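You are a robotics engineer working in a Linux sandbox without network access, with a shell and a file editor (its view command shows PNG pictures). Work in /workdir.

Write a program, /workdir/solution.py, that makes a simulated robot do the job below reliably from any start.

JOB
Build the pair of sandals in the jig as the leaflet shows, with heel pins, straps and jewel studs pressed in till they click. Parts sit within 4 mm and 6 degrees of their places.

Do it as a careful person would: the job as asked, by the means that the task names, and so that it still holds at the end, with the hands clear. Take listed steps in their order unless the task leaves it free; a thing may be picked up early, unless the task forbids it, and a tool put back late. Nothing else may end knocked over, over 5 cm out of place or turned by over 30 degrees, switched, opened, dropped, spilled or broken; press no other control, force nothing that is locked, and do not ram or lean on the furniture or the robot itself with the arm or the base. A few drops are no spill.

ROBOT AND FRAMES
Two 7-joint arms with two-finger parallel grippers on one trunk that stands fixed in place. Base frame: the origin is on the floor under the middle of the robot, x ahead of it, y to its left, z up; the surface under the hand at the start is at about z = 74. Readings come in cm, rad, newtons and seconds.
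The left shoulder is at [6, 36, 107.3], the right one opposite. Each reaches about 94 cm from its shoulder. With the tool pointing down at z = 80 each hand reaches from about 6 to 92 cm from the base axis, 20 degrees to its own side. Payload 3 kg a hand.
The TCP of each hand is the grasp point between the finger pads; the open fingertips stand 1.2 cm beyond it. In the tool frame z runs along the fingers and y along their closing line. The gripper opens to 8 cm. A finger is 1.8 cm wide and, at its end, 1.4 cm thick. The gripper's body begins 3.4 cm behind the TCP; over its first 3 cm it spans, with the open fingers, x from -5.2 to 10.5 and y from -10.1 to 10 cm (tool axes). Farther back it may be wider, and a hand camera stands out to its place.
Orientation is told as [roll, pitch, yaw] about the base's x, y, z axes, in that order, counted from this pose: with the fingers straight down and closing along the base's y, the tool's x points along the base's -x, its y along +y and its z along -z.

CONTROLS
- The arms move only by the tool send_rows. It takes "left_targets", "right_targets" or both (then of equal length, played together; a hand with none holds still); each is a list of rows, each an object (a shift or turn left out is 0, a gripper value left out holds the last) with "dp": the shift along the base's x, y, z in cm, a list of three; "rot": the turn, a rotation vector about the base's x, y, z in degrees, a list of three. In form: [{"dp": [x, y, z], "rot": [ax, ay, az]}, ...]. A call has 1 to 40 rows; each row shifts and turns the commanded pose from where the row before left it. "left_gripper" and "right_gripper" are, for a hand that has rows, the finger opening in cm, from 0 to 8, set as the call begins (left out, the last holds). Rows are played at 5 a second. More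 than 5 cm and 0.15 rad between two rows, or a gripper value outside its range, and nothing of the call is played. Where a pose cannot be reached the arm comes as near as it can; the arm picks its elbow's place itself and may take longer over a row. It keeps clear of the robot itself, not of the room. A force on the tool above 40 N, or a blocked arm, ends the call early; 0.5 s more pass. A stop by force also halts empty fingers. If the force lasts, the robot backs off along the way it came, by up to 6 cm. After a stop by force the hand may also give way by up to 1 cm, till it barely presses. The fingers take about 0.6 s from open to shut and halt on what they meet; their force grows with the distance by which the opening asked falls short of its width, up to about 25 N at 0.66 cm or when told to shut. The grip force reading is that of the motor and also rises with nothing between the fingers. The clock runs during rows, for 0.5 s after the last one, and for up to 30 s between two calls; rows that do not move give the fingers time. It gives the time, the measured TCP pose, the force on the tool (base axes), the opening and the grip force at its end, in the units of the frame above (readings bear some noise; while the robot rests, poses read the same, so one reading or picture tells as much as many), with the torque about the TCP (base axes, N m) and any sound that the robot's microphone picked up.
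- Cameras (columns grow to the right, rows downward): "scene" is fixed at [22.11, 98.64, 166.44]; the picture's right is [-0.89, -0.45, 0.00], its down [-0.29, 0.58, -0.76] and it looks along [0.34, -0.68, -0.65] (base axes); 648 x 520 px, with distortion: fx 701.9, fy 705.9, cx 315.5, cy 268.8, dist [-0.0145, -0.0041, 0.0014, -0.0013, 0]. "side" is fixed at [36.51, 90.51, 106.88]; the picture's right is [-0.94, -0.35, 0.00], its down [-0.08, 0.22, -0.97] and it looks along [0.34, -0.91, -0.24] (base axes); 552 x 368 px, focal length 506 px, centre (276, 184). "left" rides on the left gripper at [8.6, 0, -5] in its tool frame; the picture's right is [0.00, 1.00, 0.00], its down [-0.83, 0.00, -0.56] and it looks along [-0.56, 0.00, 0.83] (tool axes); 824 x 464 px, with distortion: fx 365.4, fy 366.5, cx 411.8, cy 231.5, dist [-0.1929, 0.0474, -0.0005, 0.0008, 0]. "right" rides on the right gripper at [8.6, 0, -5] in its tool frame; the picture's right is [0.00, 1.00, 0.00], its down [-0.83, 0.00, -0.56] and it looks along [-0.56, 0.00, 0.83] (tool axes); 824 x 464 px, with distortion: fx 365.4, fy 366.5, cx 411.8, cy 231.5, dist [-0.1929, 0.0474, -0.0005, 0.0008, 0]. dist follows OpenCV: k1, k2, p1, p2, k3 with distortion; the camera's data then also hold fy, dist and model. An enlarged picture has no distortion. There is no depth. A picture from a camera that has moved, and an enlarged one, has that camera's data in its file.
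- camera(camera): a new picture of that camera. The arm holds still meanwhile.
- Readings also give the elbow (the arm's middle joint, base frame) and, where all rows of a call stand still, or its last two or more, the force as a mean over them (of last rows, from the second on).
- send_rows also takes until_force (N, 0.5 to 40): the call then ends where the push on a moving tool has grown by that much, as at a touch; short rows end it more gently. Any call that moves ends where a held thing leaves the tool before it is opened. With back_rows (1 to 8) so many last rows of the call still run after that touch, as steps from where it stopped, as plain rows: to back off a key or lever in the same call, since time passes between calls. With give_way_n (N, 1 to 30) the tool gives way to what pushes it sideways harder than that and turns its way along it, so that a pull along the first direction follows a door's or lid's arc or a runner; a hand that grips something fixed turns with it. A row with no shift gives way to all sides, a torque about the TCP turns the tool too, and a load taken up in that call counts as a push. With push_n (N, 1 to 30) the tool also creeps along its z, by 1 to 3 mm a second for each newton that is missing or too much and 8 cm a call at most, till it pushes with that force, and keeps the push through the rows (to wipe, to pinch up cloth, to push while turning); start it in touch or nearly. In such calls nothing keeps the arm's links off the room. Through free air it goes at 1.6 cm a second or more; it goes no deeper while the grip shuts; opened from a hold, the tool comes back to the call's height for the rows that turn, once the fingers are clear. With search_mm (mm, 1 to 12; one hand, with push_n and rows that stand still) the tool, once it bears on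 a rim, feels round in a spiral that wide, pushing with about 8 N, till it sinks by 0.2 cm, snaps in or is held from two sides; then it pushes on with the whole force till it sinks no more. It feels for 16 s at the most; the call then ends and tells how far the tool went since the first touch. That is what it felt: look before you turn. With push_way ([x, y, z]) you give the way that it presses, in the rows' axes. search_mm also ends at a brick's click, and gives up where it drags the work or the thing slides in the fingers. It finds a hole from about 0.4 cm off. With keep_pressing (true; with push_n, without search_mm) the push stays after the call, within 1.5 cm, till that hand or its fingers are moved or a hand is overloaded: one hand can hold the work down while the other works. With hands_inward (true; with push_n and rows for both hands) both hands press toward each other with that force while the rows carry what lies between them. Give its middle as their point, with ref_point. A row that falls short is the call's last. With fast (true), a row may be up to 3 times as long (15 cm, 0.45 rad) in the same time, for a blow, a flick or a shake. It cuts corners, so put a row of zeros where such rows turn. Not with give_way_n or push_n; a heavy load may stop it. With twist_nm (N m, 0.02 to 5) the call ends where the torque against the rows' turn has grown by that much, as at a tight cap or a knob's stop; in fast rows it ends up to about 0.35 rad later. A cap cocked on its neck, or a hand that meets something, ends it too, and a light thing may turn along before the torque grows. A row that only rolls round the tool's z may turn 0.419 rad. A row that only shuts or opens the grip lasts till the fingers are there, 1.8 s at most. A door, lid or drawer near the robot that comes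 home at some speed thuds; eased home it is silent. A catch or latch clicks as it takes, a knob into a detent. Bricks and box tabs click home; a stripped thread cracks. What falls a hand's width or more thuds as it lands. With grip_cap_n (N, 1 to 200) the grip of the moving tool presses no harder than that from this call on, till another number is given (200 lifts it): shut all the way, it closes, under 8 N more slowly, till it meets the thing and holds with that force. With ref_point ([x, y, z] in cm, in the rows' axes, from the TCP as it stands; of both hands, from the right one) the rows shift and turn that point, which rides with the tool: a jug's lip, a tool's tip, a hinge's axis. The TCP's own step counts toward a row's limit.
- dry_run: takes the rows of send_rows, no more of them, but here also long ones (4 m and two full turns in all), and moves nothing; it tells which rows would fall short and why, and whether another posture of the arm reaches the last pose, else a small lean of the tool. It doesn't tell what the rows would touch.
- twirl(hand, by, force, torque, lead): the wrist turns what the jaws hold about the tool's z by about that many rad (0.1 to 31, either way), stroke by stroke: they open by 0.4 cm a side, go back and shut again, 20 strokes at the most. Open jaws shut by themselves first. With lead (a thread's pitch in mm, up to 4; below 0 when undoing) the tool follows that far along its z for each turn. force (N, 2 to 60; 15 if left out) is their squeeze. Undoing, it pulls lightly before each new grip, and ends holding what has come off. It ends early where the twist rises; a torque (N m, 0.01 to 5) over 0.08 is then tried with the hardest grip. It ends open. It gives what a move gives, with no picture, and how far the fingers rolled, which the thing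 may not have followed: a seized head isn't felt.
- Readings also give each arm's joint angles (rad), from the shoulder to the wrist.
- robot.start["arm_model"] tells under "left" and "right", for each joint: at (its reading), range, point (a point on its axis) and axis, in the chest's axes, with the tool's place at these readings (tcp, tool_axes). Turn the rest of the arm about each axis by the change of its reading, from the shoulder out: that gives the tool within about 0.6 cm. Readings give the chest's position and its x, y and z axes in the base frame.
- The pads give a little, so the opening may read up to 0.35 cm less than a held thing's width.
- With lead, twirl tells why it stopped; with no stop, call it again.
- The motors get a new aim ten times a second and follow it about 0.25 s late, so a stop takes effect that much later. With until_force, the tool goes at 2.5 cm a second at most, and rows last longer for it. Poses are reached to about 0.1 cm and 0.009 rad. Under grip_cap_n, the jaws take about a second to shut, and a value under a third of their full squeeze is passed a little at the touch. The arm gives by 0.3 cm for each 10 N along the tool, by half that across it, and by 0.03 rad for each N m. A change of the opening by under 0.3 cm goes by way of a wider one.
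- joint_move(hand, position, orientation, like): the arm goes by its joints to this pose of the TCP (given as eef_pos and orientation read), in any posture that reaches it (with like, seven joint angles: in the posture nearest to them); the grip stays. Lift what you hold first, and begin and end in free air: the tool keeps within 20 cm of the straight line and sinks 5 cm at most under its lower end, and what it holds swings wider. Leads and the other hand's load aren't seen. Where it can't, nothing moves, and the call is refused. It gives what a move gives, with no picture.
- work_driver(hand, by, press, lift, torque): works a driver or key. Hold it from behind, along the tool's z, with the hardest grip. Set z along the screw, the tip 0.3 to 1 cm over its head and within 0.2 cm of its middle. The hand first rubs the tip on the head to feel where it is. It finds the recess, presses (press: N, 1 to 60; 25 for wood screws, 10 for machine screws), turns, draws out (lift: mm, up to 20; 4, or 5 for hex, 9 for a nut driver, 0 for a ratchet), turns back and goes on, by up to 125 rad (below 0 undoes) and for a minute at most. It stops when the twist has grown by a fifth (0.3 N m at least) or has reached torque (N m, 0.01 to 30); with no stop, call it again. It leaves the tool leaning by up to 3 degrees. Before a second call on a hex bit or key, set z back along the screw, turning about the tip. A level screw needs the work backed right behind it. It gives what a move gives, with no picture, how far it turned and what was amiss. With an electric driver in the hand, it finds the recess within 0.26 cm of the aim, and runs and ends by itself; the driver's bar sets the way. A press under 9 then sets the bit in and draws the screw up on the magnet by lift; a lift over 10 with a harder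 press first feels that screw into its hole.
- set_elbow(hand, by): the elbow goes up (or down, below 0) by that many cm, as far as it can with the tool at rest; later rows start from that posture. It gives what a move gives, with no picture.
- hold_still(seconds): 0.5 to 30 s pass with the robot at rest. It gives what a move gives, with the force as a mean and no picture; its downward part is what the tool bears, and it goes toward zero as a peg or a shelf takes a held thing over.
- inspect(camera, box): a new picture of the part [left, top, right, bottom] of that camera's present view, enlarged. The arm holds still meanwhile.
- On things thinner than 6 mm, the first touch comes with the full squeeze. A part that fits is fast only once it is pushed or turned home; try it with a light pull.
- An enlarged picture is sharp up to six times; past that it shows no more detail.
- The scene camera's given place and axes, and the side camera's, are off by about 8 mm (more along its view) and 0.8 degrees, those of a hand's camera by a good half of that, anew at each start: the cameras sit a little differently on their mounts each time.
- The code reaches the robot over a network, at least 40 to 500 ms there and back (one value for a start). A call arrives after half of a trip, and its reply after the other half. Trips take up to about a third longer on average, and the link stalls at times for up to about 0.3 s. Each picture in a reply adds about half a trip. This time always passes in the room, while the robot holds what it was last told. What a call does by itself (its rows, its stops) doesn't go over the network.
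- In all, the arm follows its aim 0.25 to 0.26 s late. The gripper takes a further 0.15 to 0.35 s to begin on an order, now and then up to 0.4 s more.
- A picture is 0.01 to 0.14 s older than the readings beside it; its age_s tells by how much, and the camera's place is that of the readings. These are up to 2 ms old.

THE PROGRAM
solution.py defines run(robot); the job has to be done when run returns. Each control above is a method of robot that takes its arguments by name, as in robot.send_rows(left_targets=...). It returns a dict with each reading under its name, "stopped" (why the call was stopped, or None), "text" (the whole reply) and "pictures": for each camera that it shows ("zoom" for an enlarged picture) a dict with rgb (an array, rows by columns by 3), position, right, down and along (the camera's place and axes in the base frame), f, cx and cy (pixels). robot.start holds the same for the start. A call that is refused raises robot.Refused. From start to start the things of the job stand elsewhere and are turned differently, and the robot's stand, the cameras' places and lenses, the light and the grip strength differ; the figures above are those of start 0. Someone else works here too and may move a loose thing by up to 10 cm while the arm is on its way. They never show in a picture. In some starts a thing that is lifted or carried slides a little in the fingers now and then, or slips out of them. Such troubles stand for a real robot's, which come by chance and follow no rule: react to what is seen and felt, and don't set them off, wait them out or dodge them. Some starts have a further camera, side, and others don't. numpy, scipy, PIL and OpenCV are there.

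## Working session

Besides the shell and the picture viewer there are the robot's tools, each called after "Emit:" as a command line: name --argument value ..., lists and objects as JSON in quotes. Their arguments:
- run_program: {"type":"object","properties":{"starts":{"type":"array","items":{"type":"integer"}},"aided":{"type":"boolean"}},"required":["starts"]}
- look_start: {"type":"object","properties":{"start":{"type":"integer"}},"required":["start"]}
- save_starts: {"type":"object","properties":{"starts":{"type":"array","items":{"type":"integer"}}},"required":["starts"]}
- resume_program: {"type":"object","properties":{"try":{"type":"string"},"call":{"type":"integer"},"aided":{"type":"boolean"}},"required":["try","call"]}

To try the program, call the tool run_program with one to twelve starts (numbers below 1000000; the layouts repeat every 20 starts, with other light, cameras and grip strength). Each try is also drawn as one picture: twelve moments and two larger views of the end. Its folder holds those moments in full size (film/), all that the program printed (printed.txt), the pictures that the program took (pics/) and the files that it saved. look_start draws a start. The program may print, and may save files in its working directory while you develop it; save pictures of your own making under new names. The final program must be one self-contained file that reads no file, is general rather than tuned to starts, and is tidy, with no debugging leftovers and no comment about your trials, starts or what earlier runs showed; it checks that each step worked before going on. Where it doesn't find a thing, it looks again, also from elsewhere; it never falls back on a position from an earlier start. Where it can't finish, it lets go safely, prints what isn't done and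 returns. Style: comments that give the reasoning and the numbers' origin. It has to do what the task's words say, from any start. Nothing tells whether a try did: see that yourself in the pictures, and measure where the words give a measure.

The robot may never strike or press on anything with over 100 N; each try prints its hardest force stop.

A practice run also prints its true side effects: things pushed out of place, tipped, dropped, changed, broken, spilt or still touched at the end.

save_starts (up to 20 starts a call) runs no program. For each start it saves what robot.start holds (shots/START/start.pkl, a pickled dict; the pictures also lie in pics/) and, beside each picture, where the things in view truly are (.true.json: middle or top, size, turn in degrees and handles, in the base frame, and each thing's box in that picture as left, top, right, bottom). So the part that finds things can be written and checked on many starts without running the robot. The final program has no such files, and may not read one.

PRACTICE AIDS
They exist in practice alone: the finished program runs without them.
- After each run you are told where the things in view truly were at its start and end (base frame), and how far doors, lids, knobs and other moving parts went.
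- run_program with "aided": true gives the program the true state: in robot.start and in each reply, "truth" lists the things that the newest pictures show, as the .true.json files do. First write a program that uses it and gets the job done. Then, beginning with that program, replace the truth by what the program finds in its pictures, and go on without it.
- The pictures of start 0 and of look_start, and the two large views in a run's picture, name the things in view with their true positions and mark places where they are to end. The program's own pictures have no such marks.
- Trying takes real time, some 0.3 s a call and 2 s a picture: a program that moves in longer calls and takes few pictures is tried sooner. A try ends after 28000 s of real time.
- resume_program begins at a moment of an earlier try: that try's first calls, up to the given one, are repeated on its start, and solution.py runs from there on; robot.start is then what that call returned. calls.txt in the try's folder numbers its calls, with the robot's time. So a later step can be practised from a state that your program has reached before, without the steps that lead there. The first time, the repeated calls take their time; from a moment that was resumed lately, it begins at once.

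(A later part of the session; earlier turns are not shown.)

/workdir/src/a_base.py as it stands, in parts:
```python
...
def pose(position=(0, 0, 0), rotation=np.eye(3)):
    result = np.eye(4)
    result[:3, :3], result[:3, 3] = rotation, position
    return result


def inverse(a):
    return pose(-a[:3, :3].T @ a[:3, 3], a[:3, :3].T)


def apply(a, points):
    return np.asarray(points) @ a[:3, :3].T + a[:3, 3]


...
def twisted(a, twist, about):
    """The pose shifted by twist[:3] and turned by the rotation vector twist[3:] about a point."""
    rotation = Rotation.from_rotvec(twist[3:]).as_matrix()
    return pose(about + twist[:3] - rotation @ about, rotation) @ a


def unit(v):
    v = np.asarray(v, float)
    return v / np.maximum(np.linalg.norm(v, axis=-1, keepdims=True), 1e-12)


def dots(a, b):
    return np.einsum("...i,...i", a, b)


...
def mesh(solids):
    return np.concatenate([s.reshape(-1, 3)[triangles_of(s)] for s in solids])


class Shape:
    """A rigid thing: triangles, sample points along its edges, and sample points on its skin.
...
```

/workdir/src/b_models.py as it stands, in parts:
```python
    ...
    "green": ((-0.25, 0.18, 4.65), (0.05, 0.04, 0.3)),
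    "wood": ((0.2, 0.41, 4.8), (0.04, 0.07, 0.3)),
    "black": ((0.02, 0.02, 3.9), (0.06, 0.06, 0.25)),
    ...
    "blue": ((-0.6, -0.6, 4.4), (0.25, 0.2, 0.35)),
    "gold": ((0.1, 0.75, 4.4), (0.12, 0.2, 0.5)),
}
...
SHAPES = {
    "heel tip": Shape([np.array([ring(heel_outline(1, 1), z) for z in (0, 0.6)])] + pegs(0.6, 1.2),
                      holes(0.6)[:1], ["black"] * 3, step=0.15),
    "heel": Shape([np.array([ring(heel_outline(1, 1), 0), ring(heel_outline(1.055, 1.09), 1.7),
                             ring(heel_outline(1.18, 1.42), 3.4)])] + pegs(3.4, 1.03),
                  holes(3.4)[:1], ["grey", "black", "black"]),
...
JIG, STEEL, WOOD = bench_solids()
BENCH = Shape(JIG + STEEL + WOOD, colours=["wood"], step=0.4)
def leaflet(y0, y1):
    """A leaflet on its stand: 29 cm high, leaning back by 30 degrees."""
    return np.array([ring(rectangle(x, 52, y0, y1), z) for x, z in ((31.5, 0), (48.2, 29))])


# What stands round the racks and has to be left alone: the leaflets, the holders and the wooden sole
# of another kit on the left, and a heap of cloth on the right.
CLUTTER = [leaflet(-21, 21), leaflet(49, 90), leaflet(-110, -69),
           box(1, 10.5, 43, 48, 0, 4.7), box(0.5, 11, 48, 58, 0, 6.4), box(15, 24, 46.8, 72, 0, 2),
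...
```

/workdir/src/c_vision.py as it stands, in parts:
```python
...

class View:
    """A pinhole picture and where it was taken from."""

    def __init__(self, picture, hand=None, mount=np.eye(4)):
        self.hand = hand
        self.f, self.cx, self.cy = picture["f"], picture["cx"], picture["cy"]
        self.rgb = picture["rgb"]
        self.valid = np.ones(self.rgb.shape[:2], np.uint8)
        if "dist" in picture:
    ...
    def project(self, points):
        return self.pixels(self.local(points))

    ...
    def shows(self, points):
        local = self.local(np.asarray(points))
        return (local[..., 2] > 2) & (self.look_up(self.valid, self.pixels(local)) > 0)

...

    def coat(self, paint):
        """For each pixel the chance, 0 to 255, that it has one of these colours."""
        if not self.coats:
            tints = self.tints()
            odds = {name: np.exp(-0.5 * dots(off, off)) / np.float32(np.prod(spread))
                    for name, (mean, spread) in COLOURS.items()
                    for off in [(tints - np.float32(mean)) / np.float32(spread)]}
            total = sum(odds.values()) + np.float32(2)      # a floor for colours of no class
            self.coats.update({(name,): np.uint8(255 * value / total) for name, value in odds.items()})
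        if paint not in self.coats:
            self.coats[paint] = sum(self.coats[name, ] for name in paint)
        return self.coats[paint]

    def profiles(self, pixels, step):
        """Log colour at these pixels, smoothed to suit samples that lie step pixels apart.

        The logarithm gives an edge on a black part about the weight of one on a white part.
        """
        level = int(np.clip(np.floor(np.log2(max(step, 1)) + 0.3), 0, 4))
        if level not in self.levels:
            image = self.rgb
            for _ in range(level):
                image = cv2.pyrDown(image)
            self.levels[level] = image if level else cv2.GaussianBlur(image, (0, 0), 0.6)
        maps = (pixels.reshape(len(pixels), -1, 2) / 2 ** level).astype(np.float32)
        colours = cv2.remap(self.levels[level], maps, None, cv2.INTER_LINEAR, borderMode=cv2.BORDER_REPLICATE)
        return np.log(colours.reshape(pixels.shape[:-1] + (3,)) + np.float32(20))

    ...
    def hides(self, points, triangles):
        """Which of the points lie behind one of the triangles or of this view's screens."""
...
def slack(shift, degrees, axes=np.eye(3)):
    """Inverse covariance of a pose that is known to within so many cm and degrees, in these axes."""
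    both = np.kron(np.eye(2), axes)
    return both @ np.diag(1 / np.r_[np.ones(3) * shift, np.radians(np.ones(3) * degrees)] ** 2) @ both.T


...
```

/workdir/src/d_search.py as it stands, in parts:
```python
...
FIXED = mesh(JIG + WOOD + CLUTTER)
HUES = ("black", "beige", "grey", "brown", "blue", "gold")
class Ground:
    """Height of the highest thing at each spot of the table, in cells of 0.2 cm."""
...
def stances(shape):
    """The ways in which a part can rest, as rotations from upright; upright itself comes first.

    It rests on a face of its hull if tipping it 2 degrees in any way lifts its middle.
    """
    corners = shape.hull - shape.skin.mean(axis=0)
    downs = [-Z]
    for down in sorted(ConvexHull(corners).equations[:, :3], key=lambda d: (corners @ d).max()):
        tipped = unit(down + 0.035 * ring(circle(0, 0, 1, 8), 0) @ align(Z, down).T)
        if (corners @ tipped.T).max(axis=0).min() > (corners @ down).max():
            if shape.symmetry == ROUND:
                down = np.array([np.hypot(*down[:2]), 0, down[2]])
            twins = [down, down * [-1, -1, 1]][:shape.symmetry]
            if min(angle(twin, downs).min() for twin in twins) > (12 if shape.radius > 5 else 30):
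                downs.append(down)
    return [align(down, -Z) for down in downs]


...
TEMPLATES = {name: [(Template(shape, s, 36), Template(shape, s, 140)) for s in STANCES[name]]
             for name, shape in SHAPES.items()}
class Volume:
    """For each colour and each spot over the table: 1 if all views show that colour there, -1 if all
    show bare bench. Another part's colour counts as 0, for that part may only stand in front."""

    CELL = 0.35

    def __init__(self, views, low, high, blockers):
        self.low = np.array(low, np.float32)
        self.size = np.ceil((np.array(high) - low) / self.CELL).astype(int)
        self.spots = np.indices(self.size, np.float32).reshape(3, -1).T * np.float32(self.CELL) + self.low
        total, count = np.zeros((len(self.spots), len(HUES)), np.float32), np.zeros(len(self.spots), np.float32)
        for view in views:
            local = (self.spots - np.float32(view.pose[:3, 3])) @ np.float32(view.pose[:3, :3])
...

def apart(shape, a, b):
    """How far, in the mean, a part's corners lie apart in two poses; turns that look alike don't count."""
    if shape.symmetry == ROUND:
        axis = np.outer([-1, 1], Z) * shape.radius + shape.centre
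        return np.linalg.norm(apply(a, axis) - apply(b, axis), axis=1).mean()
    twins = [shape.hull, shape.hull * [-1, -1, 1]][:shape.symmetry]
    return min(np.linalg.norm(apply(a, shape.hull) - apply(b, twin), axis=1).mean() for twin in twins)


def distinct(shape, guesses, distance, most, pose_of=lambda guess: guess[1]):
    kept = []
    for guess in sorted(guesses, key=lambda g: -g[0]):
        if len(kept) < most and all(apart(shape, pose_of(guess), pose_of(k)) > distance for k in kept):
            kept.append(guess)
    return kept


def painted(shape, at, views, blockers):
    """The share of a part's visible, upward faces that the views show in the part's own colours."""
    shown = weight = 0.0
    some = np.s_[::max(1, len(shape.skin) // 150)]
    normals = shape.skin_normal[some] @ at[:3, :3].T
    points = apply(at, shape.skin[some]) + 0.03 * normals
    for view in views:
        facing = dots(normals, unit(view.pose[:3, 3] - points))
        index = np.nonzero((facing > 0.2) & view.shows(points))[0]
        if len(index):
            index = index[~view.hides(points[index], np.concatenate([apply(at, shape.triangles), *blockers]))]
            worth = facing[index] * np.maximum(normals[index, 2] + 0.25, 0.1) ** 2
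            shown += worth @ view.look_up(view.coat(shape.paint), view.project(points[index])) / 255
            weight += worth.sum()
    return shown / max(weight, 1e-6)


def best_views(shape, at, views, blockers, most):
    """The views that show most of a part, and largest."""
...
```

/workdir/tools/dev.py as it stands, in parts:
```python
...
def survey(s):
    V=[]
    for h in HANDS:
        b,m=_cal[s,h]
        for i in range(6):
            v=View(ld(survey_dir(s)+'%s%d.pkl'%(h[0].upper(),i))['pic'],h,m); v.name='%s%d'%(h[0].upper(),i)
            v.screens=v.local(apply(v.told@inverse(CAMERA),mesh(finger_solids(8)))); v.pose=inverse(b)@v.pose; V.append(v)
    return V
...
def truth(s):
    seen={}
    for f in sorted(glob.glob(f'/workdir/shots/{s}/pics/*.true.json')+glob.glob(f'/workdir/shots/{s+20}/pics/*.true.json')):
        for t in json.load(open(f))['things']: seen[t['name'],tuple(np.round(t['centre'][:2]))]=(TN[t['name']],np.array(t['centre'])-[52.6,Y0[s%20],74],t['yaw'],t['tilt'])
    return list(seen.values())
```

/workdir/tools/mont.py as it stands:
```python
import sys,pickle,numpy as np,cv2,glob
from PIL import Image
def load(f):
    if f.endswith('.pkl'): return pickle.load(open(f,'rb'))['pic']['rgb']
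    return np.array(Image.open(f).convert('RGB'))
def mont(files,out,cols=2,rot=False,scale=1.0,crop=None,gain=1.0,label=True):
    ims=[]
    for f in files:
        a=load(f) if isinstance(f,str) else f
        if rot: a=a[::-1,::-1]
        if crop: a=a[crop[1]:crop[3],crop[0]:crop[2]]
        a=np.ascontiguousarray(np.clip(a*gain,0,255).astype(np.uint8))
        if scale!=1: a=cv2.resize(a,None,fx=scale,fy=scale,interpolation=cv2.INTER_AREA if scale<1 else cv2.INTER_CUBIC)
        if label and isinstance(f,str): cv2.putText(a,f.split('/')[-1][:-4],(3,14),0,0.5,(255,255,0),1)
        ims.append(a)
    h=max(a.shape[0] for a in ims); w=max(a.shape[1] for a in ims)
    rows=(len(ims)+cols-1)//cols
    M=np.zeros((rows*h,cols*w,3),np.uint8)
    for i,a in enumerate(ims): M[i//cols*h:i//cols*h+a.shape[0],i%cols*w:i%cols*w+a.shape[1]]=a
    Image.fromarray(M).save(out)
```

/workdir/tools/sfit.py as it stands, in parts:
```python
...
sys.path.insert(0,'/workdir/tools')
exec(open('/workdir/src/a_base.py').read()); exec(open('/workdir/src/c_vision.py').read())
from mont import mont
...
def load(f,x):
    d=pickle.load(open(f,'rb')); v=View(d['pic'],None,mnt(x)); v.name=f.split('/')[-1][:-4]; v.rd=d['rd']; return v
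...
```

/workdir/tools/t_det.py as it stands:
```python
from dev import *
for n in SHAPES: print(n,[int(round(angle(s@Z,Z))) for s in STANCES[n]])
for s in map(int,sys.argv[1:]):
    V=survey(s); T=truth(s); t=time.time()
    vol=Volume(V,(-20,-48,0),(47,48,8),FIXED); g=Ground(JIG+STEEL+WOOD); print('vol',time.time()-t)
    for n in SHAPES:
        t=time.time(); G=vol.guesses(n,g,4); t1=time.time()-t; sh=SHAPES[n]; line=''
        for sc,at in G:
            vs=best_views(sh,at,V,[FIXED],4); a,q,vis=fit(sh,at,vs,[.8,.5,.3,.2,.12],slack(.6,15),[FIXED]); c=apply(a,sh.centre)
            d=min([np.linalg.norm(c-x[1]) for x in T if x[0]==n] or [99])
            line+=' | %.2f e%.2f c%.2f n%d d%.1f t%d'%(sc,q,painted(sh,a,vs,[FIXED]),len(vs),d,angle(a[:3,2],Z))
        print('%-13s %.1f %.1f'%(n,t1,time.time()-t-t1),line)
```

```bash
cd /workdir && python3 - <<'EOF'
s=open('src/c_vision.py').read()
i=s.index('    def coat(self'); j=s.index('    def profiles(self')
s=s[:i]+'''    def coat(self, paint):
        """For each pixel the chance, 0 to 255, that it has one of these colours."""
        if not self.coats:
            bins = np.clip((self.tints() - TINT_LOW) / TINT_STEP + 0.5, 0, 63).astype(np.int32) @ np.int32([4096, 64, 1])
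            self.coats.update({(name,): table[bins] for name, table in CHANCES.items()})
        if paint not in self.coats:
            self.coats[paint] = sum(self.coats[name, ] for name in paint)
        return self.coats[paint]

'''+s[j:]
s=s.replace('''class View:''','''def colour_tables():
    """For each colour its chance, 0 to 255, over a grid of 64 x 64 x 64 tints."""
    tints = np.indices((64, 64, 64), np.float32).reshape(3, -1).T * TINT_STEP + TINT_LOW
    odds = {name: np.exp(-0.5 * (((tints - mean) / spread) ** 2).sum(axis=1)) / np.prod(spread)
            for name, (mean, spread) in COLOURS.items()}
    total = sum(odds.values()) + 2      # the 2 is a floor for colours of no class
    return {name: np.uint8(255 * value / total) for name, value in odds.items()}


TINT_LOW, TINT_STEP = np.float32([-0.7, -0.5, 2.6]), np.float32([0.021, 0.024, 0.05])
CHANCES = colour_tables()


class View:''')
open('src/c_vision.py','w').write(s)
s=open('src/d_search.py').read()
i=s.index('    CELL = 0.35'); j=s.index('def apart(')
s=s[:i]+'''    CELL, SPARE = 0.35, 12      # spare layers below and above keep a template's points inside

    def __init__(self, views, low, high, blockers):
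        self.low = np.array([low[0], low[1], -self.SPARE * self.CELL])
        rows, columns = np.ceil((np.array(high) - low) / self.CELL).astype(int)
        layers = int(8.5 / self.CELL)
        total = np.zeros((layers, rows, columns, 8), np.float32)
        for view in views:
            votes, tops = self.votes(view, blockers)
            lens = np.array([[view.f, 0, view.cx], [0, view.f, view.cy], [0, 0, 1]]) @ view.pose[:3, :3].T
            for layer in range(layers):
                corner = np.r_[low, layer * self.CELL] - view.pose[:3, 3]
                plane = lens @ np.c_[Y * self.CELL, X * self.CELL, corner]
                vote, top = (cv2.warpPerspective(image, plane, (columns, rows), flags=cv2.WARP_INVERSE_MAP)
                             for image in (votes, tops))
                total[layer] += vote * (top < layer * self.CELL + 0.5)[..., None]
        self.values = np.zeros((len(HUES), layers + 2 * self.SPARE, rows, columns), np.float32)
        self.values[:, :self.SPARE - 1] = -1
        self.values[:, self.SPARE:-self.SPARE] = np.moveaxis(
            (total[..., :6] - total[..., 6:7]) / np.maximum(total[..., 7:], 1.5 * 255), -1, 0)
        self.strides = np.array([columns, 1, rows * columns])

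    @staticmethod
    def votes(view, blockers):
        """For each pixel the colours' chances and its worth, and the height of the fixed thing that it shows."""
        depths, clutter = view.depths(blockers), view.depths(mesh(CLUTTER))
        rays = view.rays(np.moveaxis(np.indices(depths.shape)[::-1], 0, -1) * 3)
        tops = view.pose[2, 3] + rays[..., 2] / (rays @ view.pose[:3, 2]) * depths
        # A far view is coarse, and the leaflets' drawings have every colour of the kit.
        worth = np.clip(-30 * rays[..., 2] / view.pose[2, 3], 0, 1.2) * (rays[..., 2] < -0.2) * (clutter > depths + 0.1 * (clutter > 500) - 0.01 + 0.02 * (clutter < 500) - 0.2 * (clutter > 500))
        height, width = view.valid.shape
        worth, tops = (np.float32(a).repeat(3, axis=0).repeat(3, axis=1)[1:height + 1, 1:width + 1] for a in (worth, tops))
        coats = [view.coat((hue,)) for hue in HUES] + [view.coat(("green", "wood")), np.full_like(view.valid, 255)]
        return np.stack(coats, axis=-1) * (worth * view.valid)[..., None], tops

    def cells(self, offsets):
        return np.rint(offsets / self.CELL).astype(np.int32) @ self.strides

    def match(self, template, cells):
        return self.values.take(cells + template.hues * self.values[0].size, mode="clip") @ template.weights

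    def explain(self, points):
        """Takes out the colours that a found part accounts for."""
        near = np.moveaxis(np.indices((3, 3, 3)) - 1, 0, -1).reshape(-1, 3) * self.CELL
        inside = ((points - self.low)[:, :2] / self.CELL < self.values.shape[2:]).all(axis=1) & (points > self.low).all(axis=1)
        cells = np.unique(self.cells(points[inside][:, None] + near - self.low)) % self.values[0].size
        flat = self.values.reshape(len(HUES), -1)
        flat[:, cells] = np.minimum(flat[:, cells], -0.2)

    def seeds(self, hue, spacing):
        """The spot that has a colour most clearly, out of each small block that has it at all."""
        layer, row, column = np.nonzero(self.values[hue] > 0.25)
        spots = (np.c_[row, column, layer] * self.CELL + self.low)[np.argsort(-self.values[hue, layer, row, column])]
        return spots[np.unique(np.floor(spots / spacing) @ [1, 1e3, 1e6], return_index=True)[1]]

    def guesses(self, name, ground, most):
        """Likely poses of a part: every turn of every stance at every spot of its colour, then refined."""
        shape, rough = SHAPES[name], []
        for coarse, fine in TEMPLATES[name]:
            spots = self.seeds(coarse.hue, 1.05 if shape.radius > 8 else 0.7)
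            lowest, give = spots[:, 2] - coarse.height, 0.5 + 0.2 * shape.radius
            spots = spots[(lowest > -give) & (lowest < ground.at(spots, min(shape.radius, 6)) + give)]
            span = 360 / shape.symmetry if abs(coarse.part[2, 2]) > 0.99 else 360
            turns = Rotation.from_rotvec(np.outer(np.arange(0, span, min(30, 90 / shape.radius)), Z), degrees=True).as_matrix()
            cells = self.cells(spots - self.low)[:, None]
            scores = np.array([self.match(coarse, cells + self.cells(coarse.points @ t.T)) for t in turns])
            for flat in np.argsort(-scores.ravel())[:200]:
                t, s = np.unravel_index(flat, scores.shape)
                rough.append((scores[t, s], pose(spots[s], turns[t]) @ fine.part, fine))
        random, refined = np.random.default_rng(0), []
        for _, at, template in distinct(shape, rough, 1.3, 3 * most):
            at = at @ inverse(template.part)
            for size in (1, 0.8, 0.6, 0.45, 0.3):
                steps = random.normal(size=(90, 6)) * size * np.r_[0.3, 0.3, 0.3, [min(0.2, 0.9 / shape.radius)] * 3]
                turns = Rotation.from_rotvec(steps[:, 3:]).as_matrix() @ at[:3, :3]
                points = template.points @ turns.transpose(0, 2, 1) + (at[:3, 3] + steps[:, :3])[:, None]
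                scores = self.match(template, self.cells(points - self.low))
                best = np.argsort(-scores)[:8]
                at = twisted(at, steps[best].mean(axis=0), at[:3, 3])
            refined.append((scores[best].mean(), at @ template.part))
        return distinct(shape, [g for g in refined if g[0] > 0.25], 0.7, most)


'''+s[j:]
s=s.replace(" * (clutter > depths + 0.1 * (clutter > 500) - 0.01 + 0.02 * (clutter < 500) - 0.2 * (clutter > 500))"," * ((clutter > depths) | (clutter > 500))")
s=s.replace("down + 0.035 * ring","down + 0.12 * ring").replace("tipping it 2 degrees","tipping it 7 degrees")
i=s.index('def apart('); j=s.index('def painted(')
s=s[:i]+'''def apart(shape, a, b):
    """How far a part's ends lie apart in two poses (b may be many); turns that look alike don't count."""
    ends = np.c_[shape.centre + np.r_[np.eye(3), -np.eye(3)] * shape.radius * 0.7, np.ones(6)].T
    ends = ends[:, 2::3] if shape.symmetry == ROUND else ends
    twins = [ends, ends * [[-1], [-1], [1], [1]]][:shape.symmetry]
    return np.min([np.linalg.norm(a @ ends - b @ twin, axis=-2).mean(axis=-1) for twin in twins], axis=0)


def distinct(shape, guesses, distance, most):
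    """The best of these (score, pose, ...) that lie apart from one another."""
    guesses, kept = sorted(guesses, key=lambda g: -g[0]), []
    poses, left = np.array([g[1] for g in guesses]), np.ones(len(guesses), bool)
    while left.any() and len(kept) < most:
        kept.append(guesses[left.argmax()])
        left &= apart(shape, kept[-1][1], poses) > distance
    return kept


'''+s[j:]
open('src/d_search.py','w').write(s)
EOF
cd tools && sed -i 's/(-20,-48,0),(47,48,8)/(-20,-48),(47,48)/' t_det.py && cat >> t_det.py <<'EOF'
    im=[np.clip(vol.values[h].max(0)[::-1,::-1,None]*[255,255,255],0,255) for h in range(6)]
    mont(im,'/workdir/view/a.png',3,scale=2)
EOF
python3 t_det.py 2
```

```text
heel tip [0, 145, 145, 130, 90, 90, 104, 90]
heel [0, 85, 78, 78, 157, 157, 83, 80, 80, 144, 141]
left sole [0, 167, 17, 124, 124, 106, 106, 62, 90, 90, 76]
right sole [0, 167, 17, 124, 124, 106, 106, 62, 90, 90, 76]
shank [0, 148, 167, 90, 90, 18]
left footbed [0, 167, 17, 124, 124, 106, 62, 106, 90, 90, 76]
right footbed [0, 167, 17, 124, 124, 106, 62, 106, 90, 90, 76]
pin [0, 180, 72]
tall strap [0, 90, 180]
low strap [0, 90, 180]
stud [0, 180, 138, 35, 89]
vol 4.183162689208984
heel tip      0.7 0.7  | 1.28 e0.87 c0.89 n4 d0.1 t2 | 1.28 e0.66 c0.83 n4 d1.0 t167 | 1.27 e0.87 c0.83 n4 d0.0 t2 | 1.27 e0.43 c0.82 n4 d0.5 t5
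heel          1.3 0.6  | 1.36 e0.74 c0.99 n4 d0.0 t1 | 1.33 e0.34 c0.95 n4 d0.4 t8 | 1.33 e0.39 c0.97 n4 d0.3 t4 | 1.31 e0.75 c0.95 n4 d0.0 t1
left sole     1.5 0.7  | 1.25 e0.89 c0.85 n4 d0.0 t0 | 1.11 e0.89 c0.85 n4 d0.0 t0 | 1.01 e0.89 c0.85 n4 d0.0 t0 | 0.91 e0.28 c0.73 n4 d1.6 t2
right sole    1.5 0.6  | 0.98 e0.87 c0.86 n4 d0.1 t20 | 0.86 e0.49 c0.74 n4 d21.2 t1 | 0.83 e0.31 c0.82 n4 d2.0 t162 | 0.79 e0.31 c0.79 n4 d2.1 t26
shank         0.8 0.4  | 1.08 e0.88 c0.84 n3 d0.0 t17 | 0.91 e0.58 c0.71 n4 d1.1 t13 | 0.81 e0.41 c0.71 n4 d34.8 t142 | 0.80 e0.54 c0.65 n4 d3.1 t158
left footbed  1.1 0.5  | 1.32 e0.88 c0.93 n4 d0.1 t0 | 1.17 e0.88 c0.93 n4 d0.1 t0 | 1.13 e0.38 c0.92 n4 d55.3 t2 | 1.13 e0.65 c0.94 n4 d0.2 t2
right footbed 1.3 0.7  | 1.29 e0.70 c0.92 n4 d0.1 t0 | 1.24 e0.86 c0.91 n4 d0.1 t0 | 1.08 e0.34 c0.91 n4 d55.3 t2 | 1.01 e0.64 c0.91 n4 d0.3 t2
pin           0.2 0.6  | 0.87 e0.82 c0.63 n4 d0.0 t79 | 0.82 e0.76 c0.72 n4 d0.1 t75 | 0.59 e0.23 c0.57 n4 d3.0 t163 | 0.47 e0.51 c0.34 n4 d4.6 t99
tall strap    0.4 0.3  | 0.91 e0.12 c0.92 n2 d34.3 t14 | 0.89 e0.16 c0.94 n2 d19.6 t26 | 0.89 e0.16 c0.94 n2 d19.2 t29 | 0.88 e0.13 c0.93 n2 d34.2 t12
low strap     0.3 0.6  | 0.91 e0.17 c0.82 n3 d40.1 t147 | 0.88 e0.28 c0.91 n4 d40.9 t22 | 0.86 e0.24 c0.78 n4 d18.1 t12 | 0.86 e0.33 c0.90 n4 d40.1 t59
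stud          0.3 0.4  | 0.68 e0.45 c0.67 n4 d0.4 t65 | 0.61 e0.69 c0.68 n4 d0.0 t145 | 0.61 e0.00 c0.00 n0 d15.1 t80 | 0.60 e0.51 c0.58 n4 d71.8 t138
```

View /workdir/view/a.png

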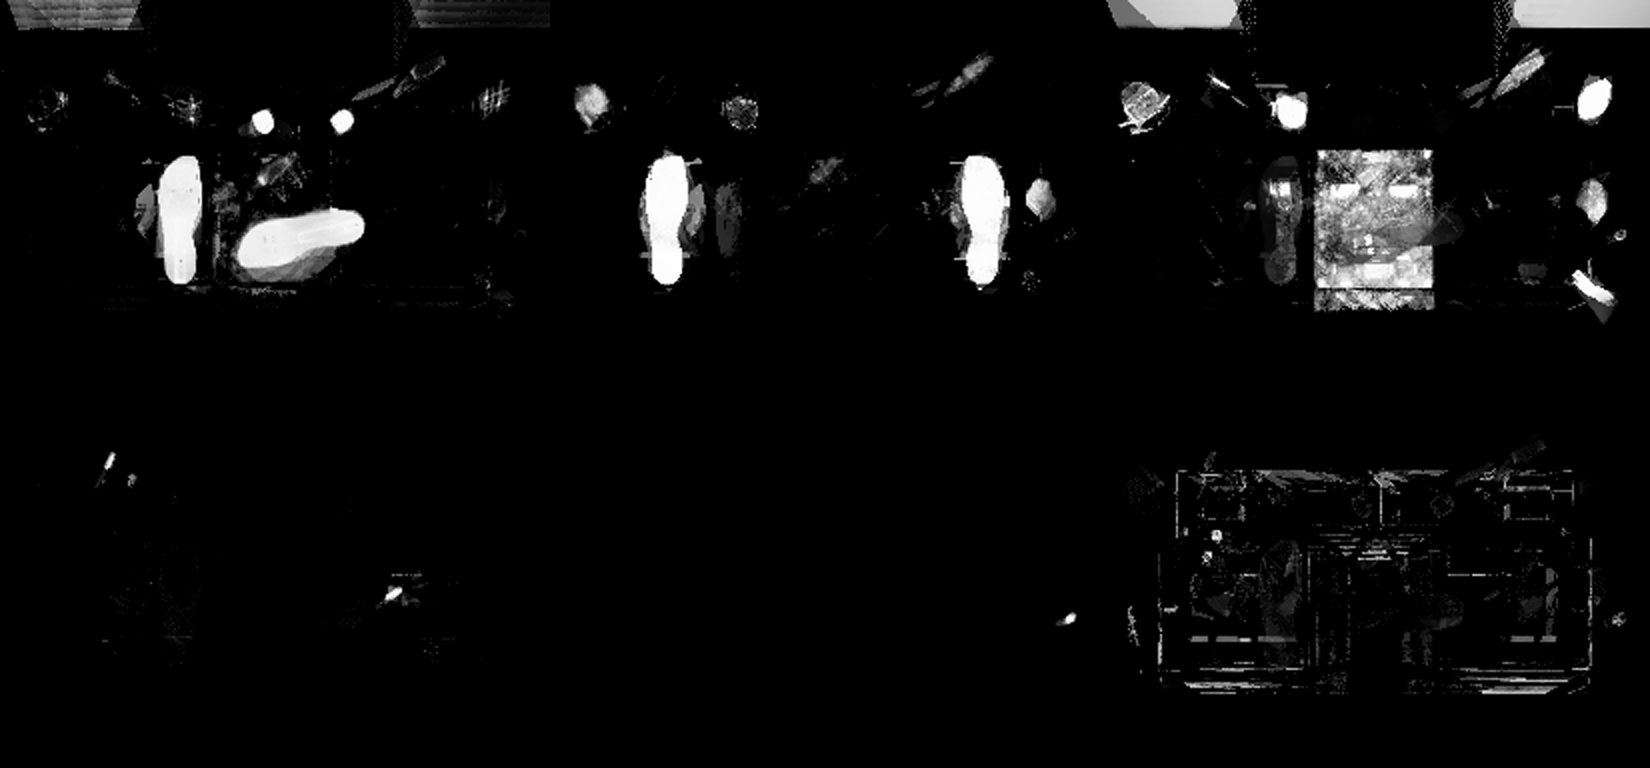

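```bash
cd /workdir && python3 - <<'EOF'
s=open('src/b_models.py').read()
s=s.replace('''    "wood": ((''','''    "jig": ((-0.16, 0.11, 4.85), (0.035, 0.03, 0.3)),
    "wood": ((''')
s=s.replace("CLUTTER = [leaflet(-21, 21),","CLUTTER = [box(51.5, 56, -110, 90, 0, 60), leaflet(-21, 21),").replace("has to be left alone: the leaflets,","has to be left alone: the wall, the leaflets,")
s=s.replace('"gold": ((0.1, 0.75, 4.4), (0.12, 0.2, 0.5))','"gold": ((0.12, 0.8, 4.3), (0.1, 0.16, 0.5))')
open('src/b_models.py','w').write(s)
s=open('src/d_search.py').read()
s=s.replace('view.coat(("green", "wood"))','view.coat(("green", "jig", "wood"))')
open('src/d_search.py','w').write(s)
EOF
cat > tools/t_col.py <<'EOF'
from dev import *
from collections import defaultdict
D=defaultdict(list)
def grab(sh,at,V,key,bl):
    n=sh.skin_normal@at[:3,:3].T; P=apply(at,sh.skin)+.03*n
    for v in V:
        i=np.nonzero((dots(n,unit(v.pose[:3,3]-P))>.35)&v.shows(P))[0]
        if not len(i): continue
        i=i[::max(1,len(i)//400)]; i=i[~v.hides(P[i],np.concatenate([apply(at,sh.triangles),bl]))]
        if not hasattr(v,'T'): v.T=v.tints()
        px=np.rint(v.project(P[i])).astype(int)
        for k in i,:
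            for solid in set(sh.skin_solid[i]):
                m=sh.skin_solid[i]==solid
                D[key(solid)].append(np.c_[v.T[px[m,1],px[m,0]],n[i][m,2]])
for s in map(int,sys.argv[1:]):
    V=survey(s); T=truth(s)
    vol=Volume(V,(-20,-48),(47,48),FIXED); g=Ground(JIG+STEEL+WOOD); tr=[FIXED]
    for n in SHAPES:
        sh=SHAPES[n]; done=[]
        for sc,at in vol.guesses(n,g,5):
            vs=best_views(sh,at,V,[FIXED],4); a,q,vis=fit(sh,at,vs,[.8,.5,.3,.2,.12],slack(.6,15),[FIXED]); c=apply(a,sh.centre)
            if q>.66 and min([np.linalg.norm(c-x[1]) for x in T if x[0]==n] or [99])<.25 and all(np.linalg.norm(c-d)>1 for d in done):
                done.append(c); grab(sh,a,vs,lambda k:n.replace('left ','').replace('right ','')+' '+sh.colours[k],FIXED); tr.append(apply(a,sh.triangles))
    grab(BENCH,np.eye(4),V[2:4]+V[8:10],lambda k:'jig' if k==0 else 'steel' if k<=len(STEEL) else 'wood',np.concatenate(tr))
    grab(Shape([box(-15,-5,-40,40,-1,0),box(20,48,36,44,-1,0),box(-5,48,-45,-39,-1,0)],step=.5),np.eye(4),V,lambda k:'table',np.concatenate(tr))
pickle.dump(dict(D),open('/tmp/col_%s.pkl'%sys.argv[1],'wb'))
EOF
cd tools; export OMP_NUM_THREADS=1 OPENBLAS_NUM_THREADS=1; (python3 t_col.py 0 1 2 3 4 5 &  python3 t_col.py 10 11 12 13 14 15; wait); python3 - <<'EOF'
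import pickle,numpy as np
A,B=[pickle.load(open('/tmp/col_%d.pkl'%i,'rb')) for i in(0,10)]
for k in sorted(A):
    d=np.vstack(A[k]+B.get(k,[]))
    for nm,m in(('up',d[:,3]>.5),('side',d[:,3]<=.5)):
        if m.sum()>50: print('%-18s %-4s %6d'%(k,nm,m.sum()),' | '.join('%5.2f %5.2f %5.2f'%tuple(np.percentile(d[m,j],[10,50,90])) for j in range(3)))
EOF
```

```text
footbed beige      up    40299  0.14  0.15  0.17 |  0.20  0.22  0.25 |  4.97  5.10  5.19
footbed beige      side   1773  0.15  0.22  0.25 |  0.24  0.32  0.37 |  4.28  4.52  4.83
heel black         up       75  0.04  0.05  0.07 |  0.07  0.09  0.12 |  3.99  4.35  4.65
heel black         side   1010  0.04  0.06  0.09 |  0.07  0.09  0.12 |  3.70  4.05  4.52
heel grey          up    16446  0.03  0.05  0.06 |  0.06  0.08  0.10 |  4.82  4.99  5.17
heel grey          side   8114 -0.14  0.18  0.21 |  0.15  0.28  0.34 |  4.23  4.48  4.70
heel tip black     up    17794  0.02  0.05  0.12 |  0.05  0.07  0.19 |  3.63  3.81  4.01
heel tip black     side   4918  0.03  0.11  0.24 |  0.06  0.17  0.42 |  3.10  3.44  4.13
jig                up     2696 -0.13 -0.11 -0.08 |  0.11  0.13  0.15 |  4.53  4.77  4.92
jig                side     92 -0.22 -0.14 -0.09 |  0.17  0.20  0.23 |  3.76  3.93  4.20
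low strap black    side    131 -0.25 -0.11  0.01 |  0.14  0.20  0.26 |  3.16  3.53  3.88
low strap grey     up     1296  0.04  0.08  0.10 |  0.13  0.16  0.19 |  4.40  4.57  4.80
low strap grey     side    524 -0.10  0.02  0.09 |  0.16  0.20  0.26 |  3.80  4.17  4.46
pin brown          up     2537  0.12  0.35  0.42 |  0.21  0.30  0.37 |  4.17  4.31  4.57
pin brown          side   6931  0.13  0.37  0.46 |  0.26  0.35  0.46 |  3.32  3.83  4.20
pin grey           up     2717 -0.07  0.01  0.13 |  0.04  0.09  0.18 |  4.36  4.69  5.09
pin grey           side   1303 -0.11 -0.01  0.19 |  0.08  0.14  0.31 |  4.07  4.38  4.74
shank grey         up     9524 -0.03  0.01  0.05 |  0.03  0.07  0.13 |  4.55  4.82  5.28
shank grey         side    456 -0.14 -0.03  0.14 |  0.07  0.15  0.27 |  4.07  4.46  4.80
sole black         up    45303  0.04  0.07  0.09 |  0.06  0.08  0.11 |  3.87  4.03  4.22
sole black         side   2299 -0.04  0.09  0.20 |  0.10  0.16  0.34 |  3.32  3.55  3.95
stud blue          up     1487 -0.58 -0.42 -0.05 | -0.55 -0.48 -0.10 |  4.30  4.47  4.64
stud gold          up     1470 -0.10  0.09  0.29 | -0.16  0.31  0.70 |  4.33  4.59  4.94
stud gold          side    928 -0.14  0.05  0.37 |  0.36  0.62  0.86 |  3.89  4.14  4.51
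table              up    59416 -0.29 -0.26 -0.23 |  0.17  0.19  0.20 |  4.45  4.61  4.72
table              side   2731 -0.29 -0.27 -0.08 |  0.18  0.19  0.21 |  4.44  4.61  4.71
wood               up     8257  0.15  0.20  0.23 |  0.27  0.40  0.43 |  4.32  4.81  5.01
wood               side    594  0.08  0.25  0.28 |  0.33  0.48  0.53 |  3.96  4.24  4.57
```

```bash
cd /workdir; ls; ls src tools runs; wc -l src/*
```

```text
pics
runs
shots
solution.py
src
start0
tools
view
runs:
002_start1
003_start0
004_start0
005_start0
007_start0
007_start1
007_start2
007_start3
007_start4
007_start5
007_start6
007_start7
007_start8
007_start9
008_start10
008_start11
008_start12
008_start13
008_start14
008_start15
008_start16
008_start17
008_start18
008_start19
009_start10

src:
a_base.py
b_models.py
c_vision.py
d_search.py

tools:
ba.py
dev.py
grid.py
m_big.py
m_small.py
m_small2.py
mont.py
sfit.py
t_cal.py
t_col.py
t_det.py
truth.py
xlib.py
  189 src/a_base.py
  163 src/b_models.py
  327 src/c_vision.py
  210 src/d_search.py
  889 total
```

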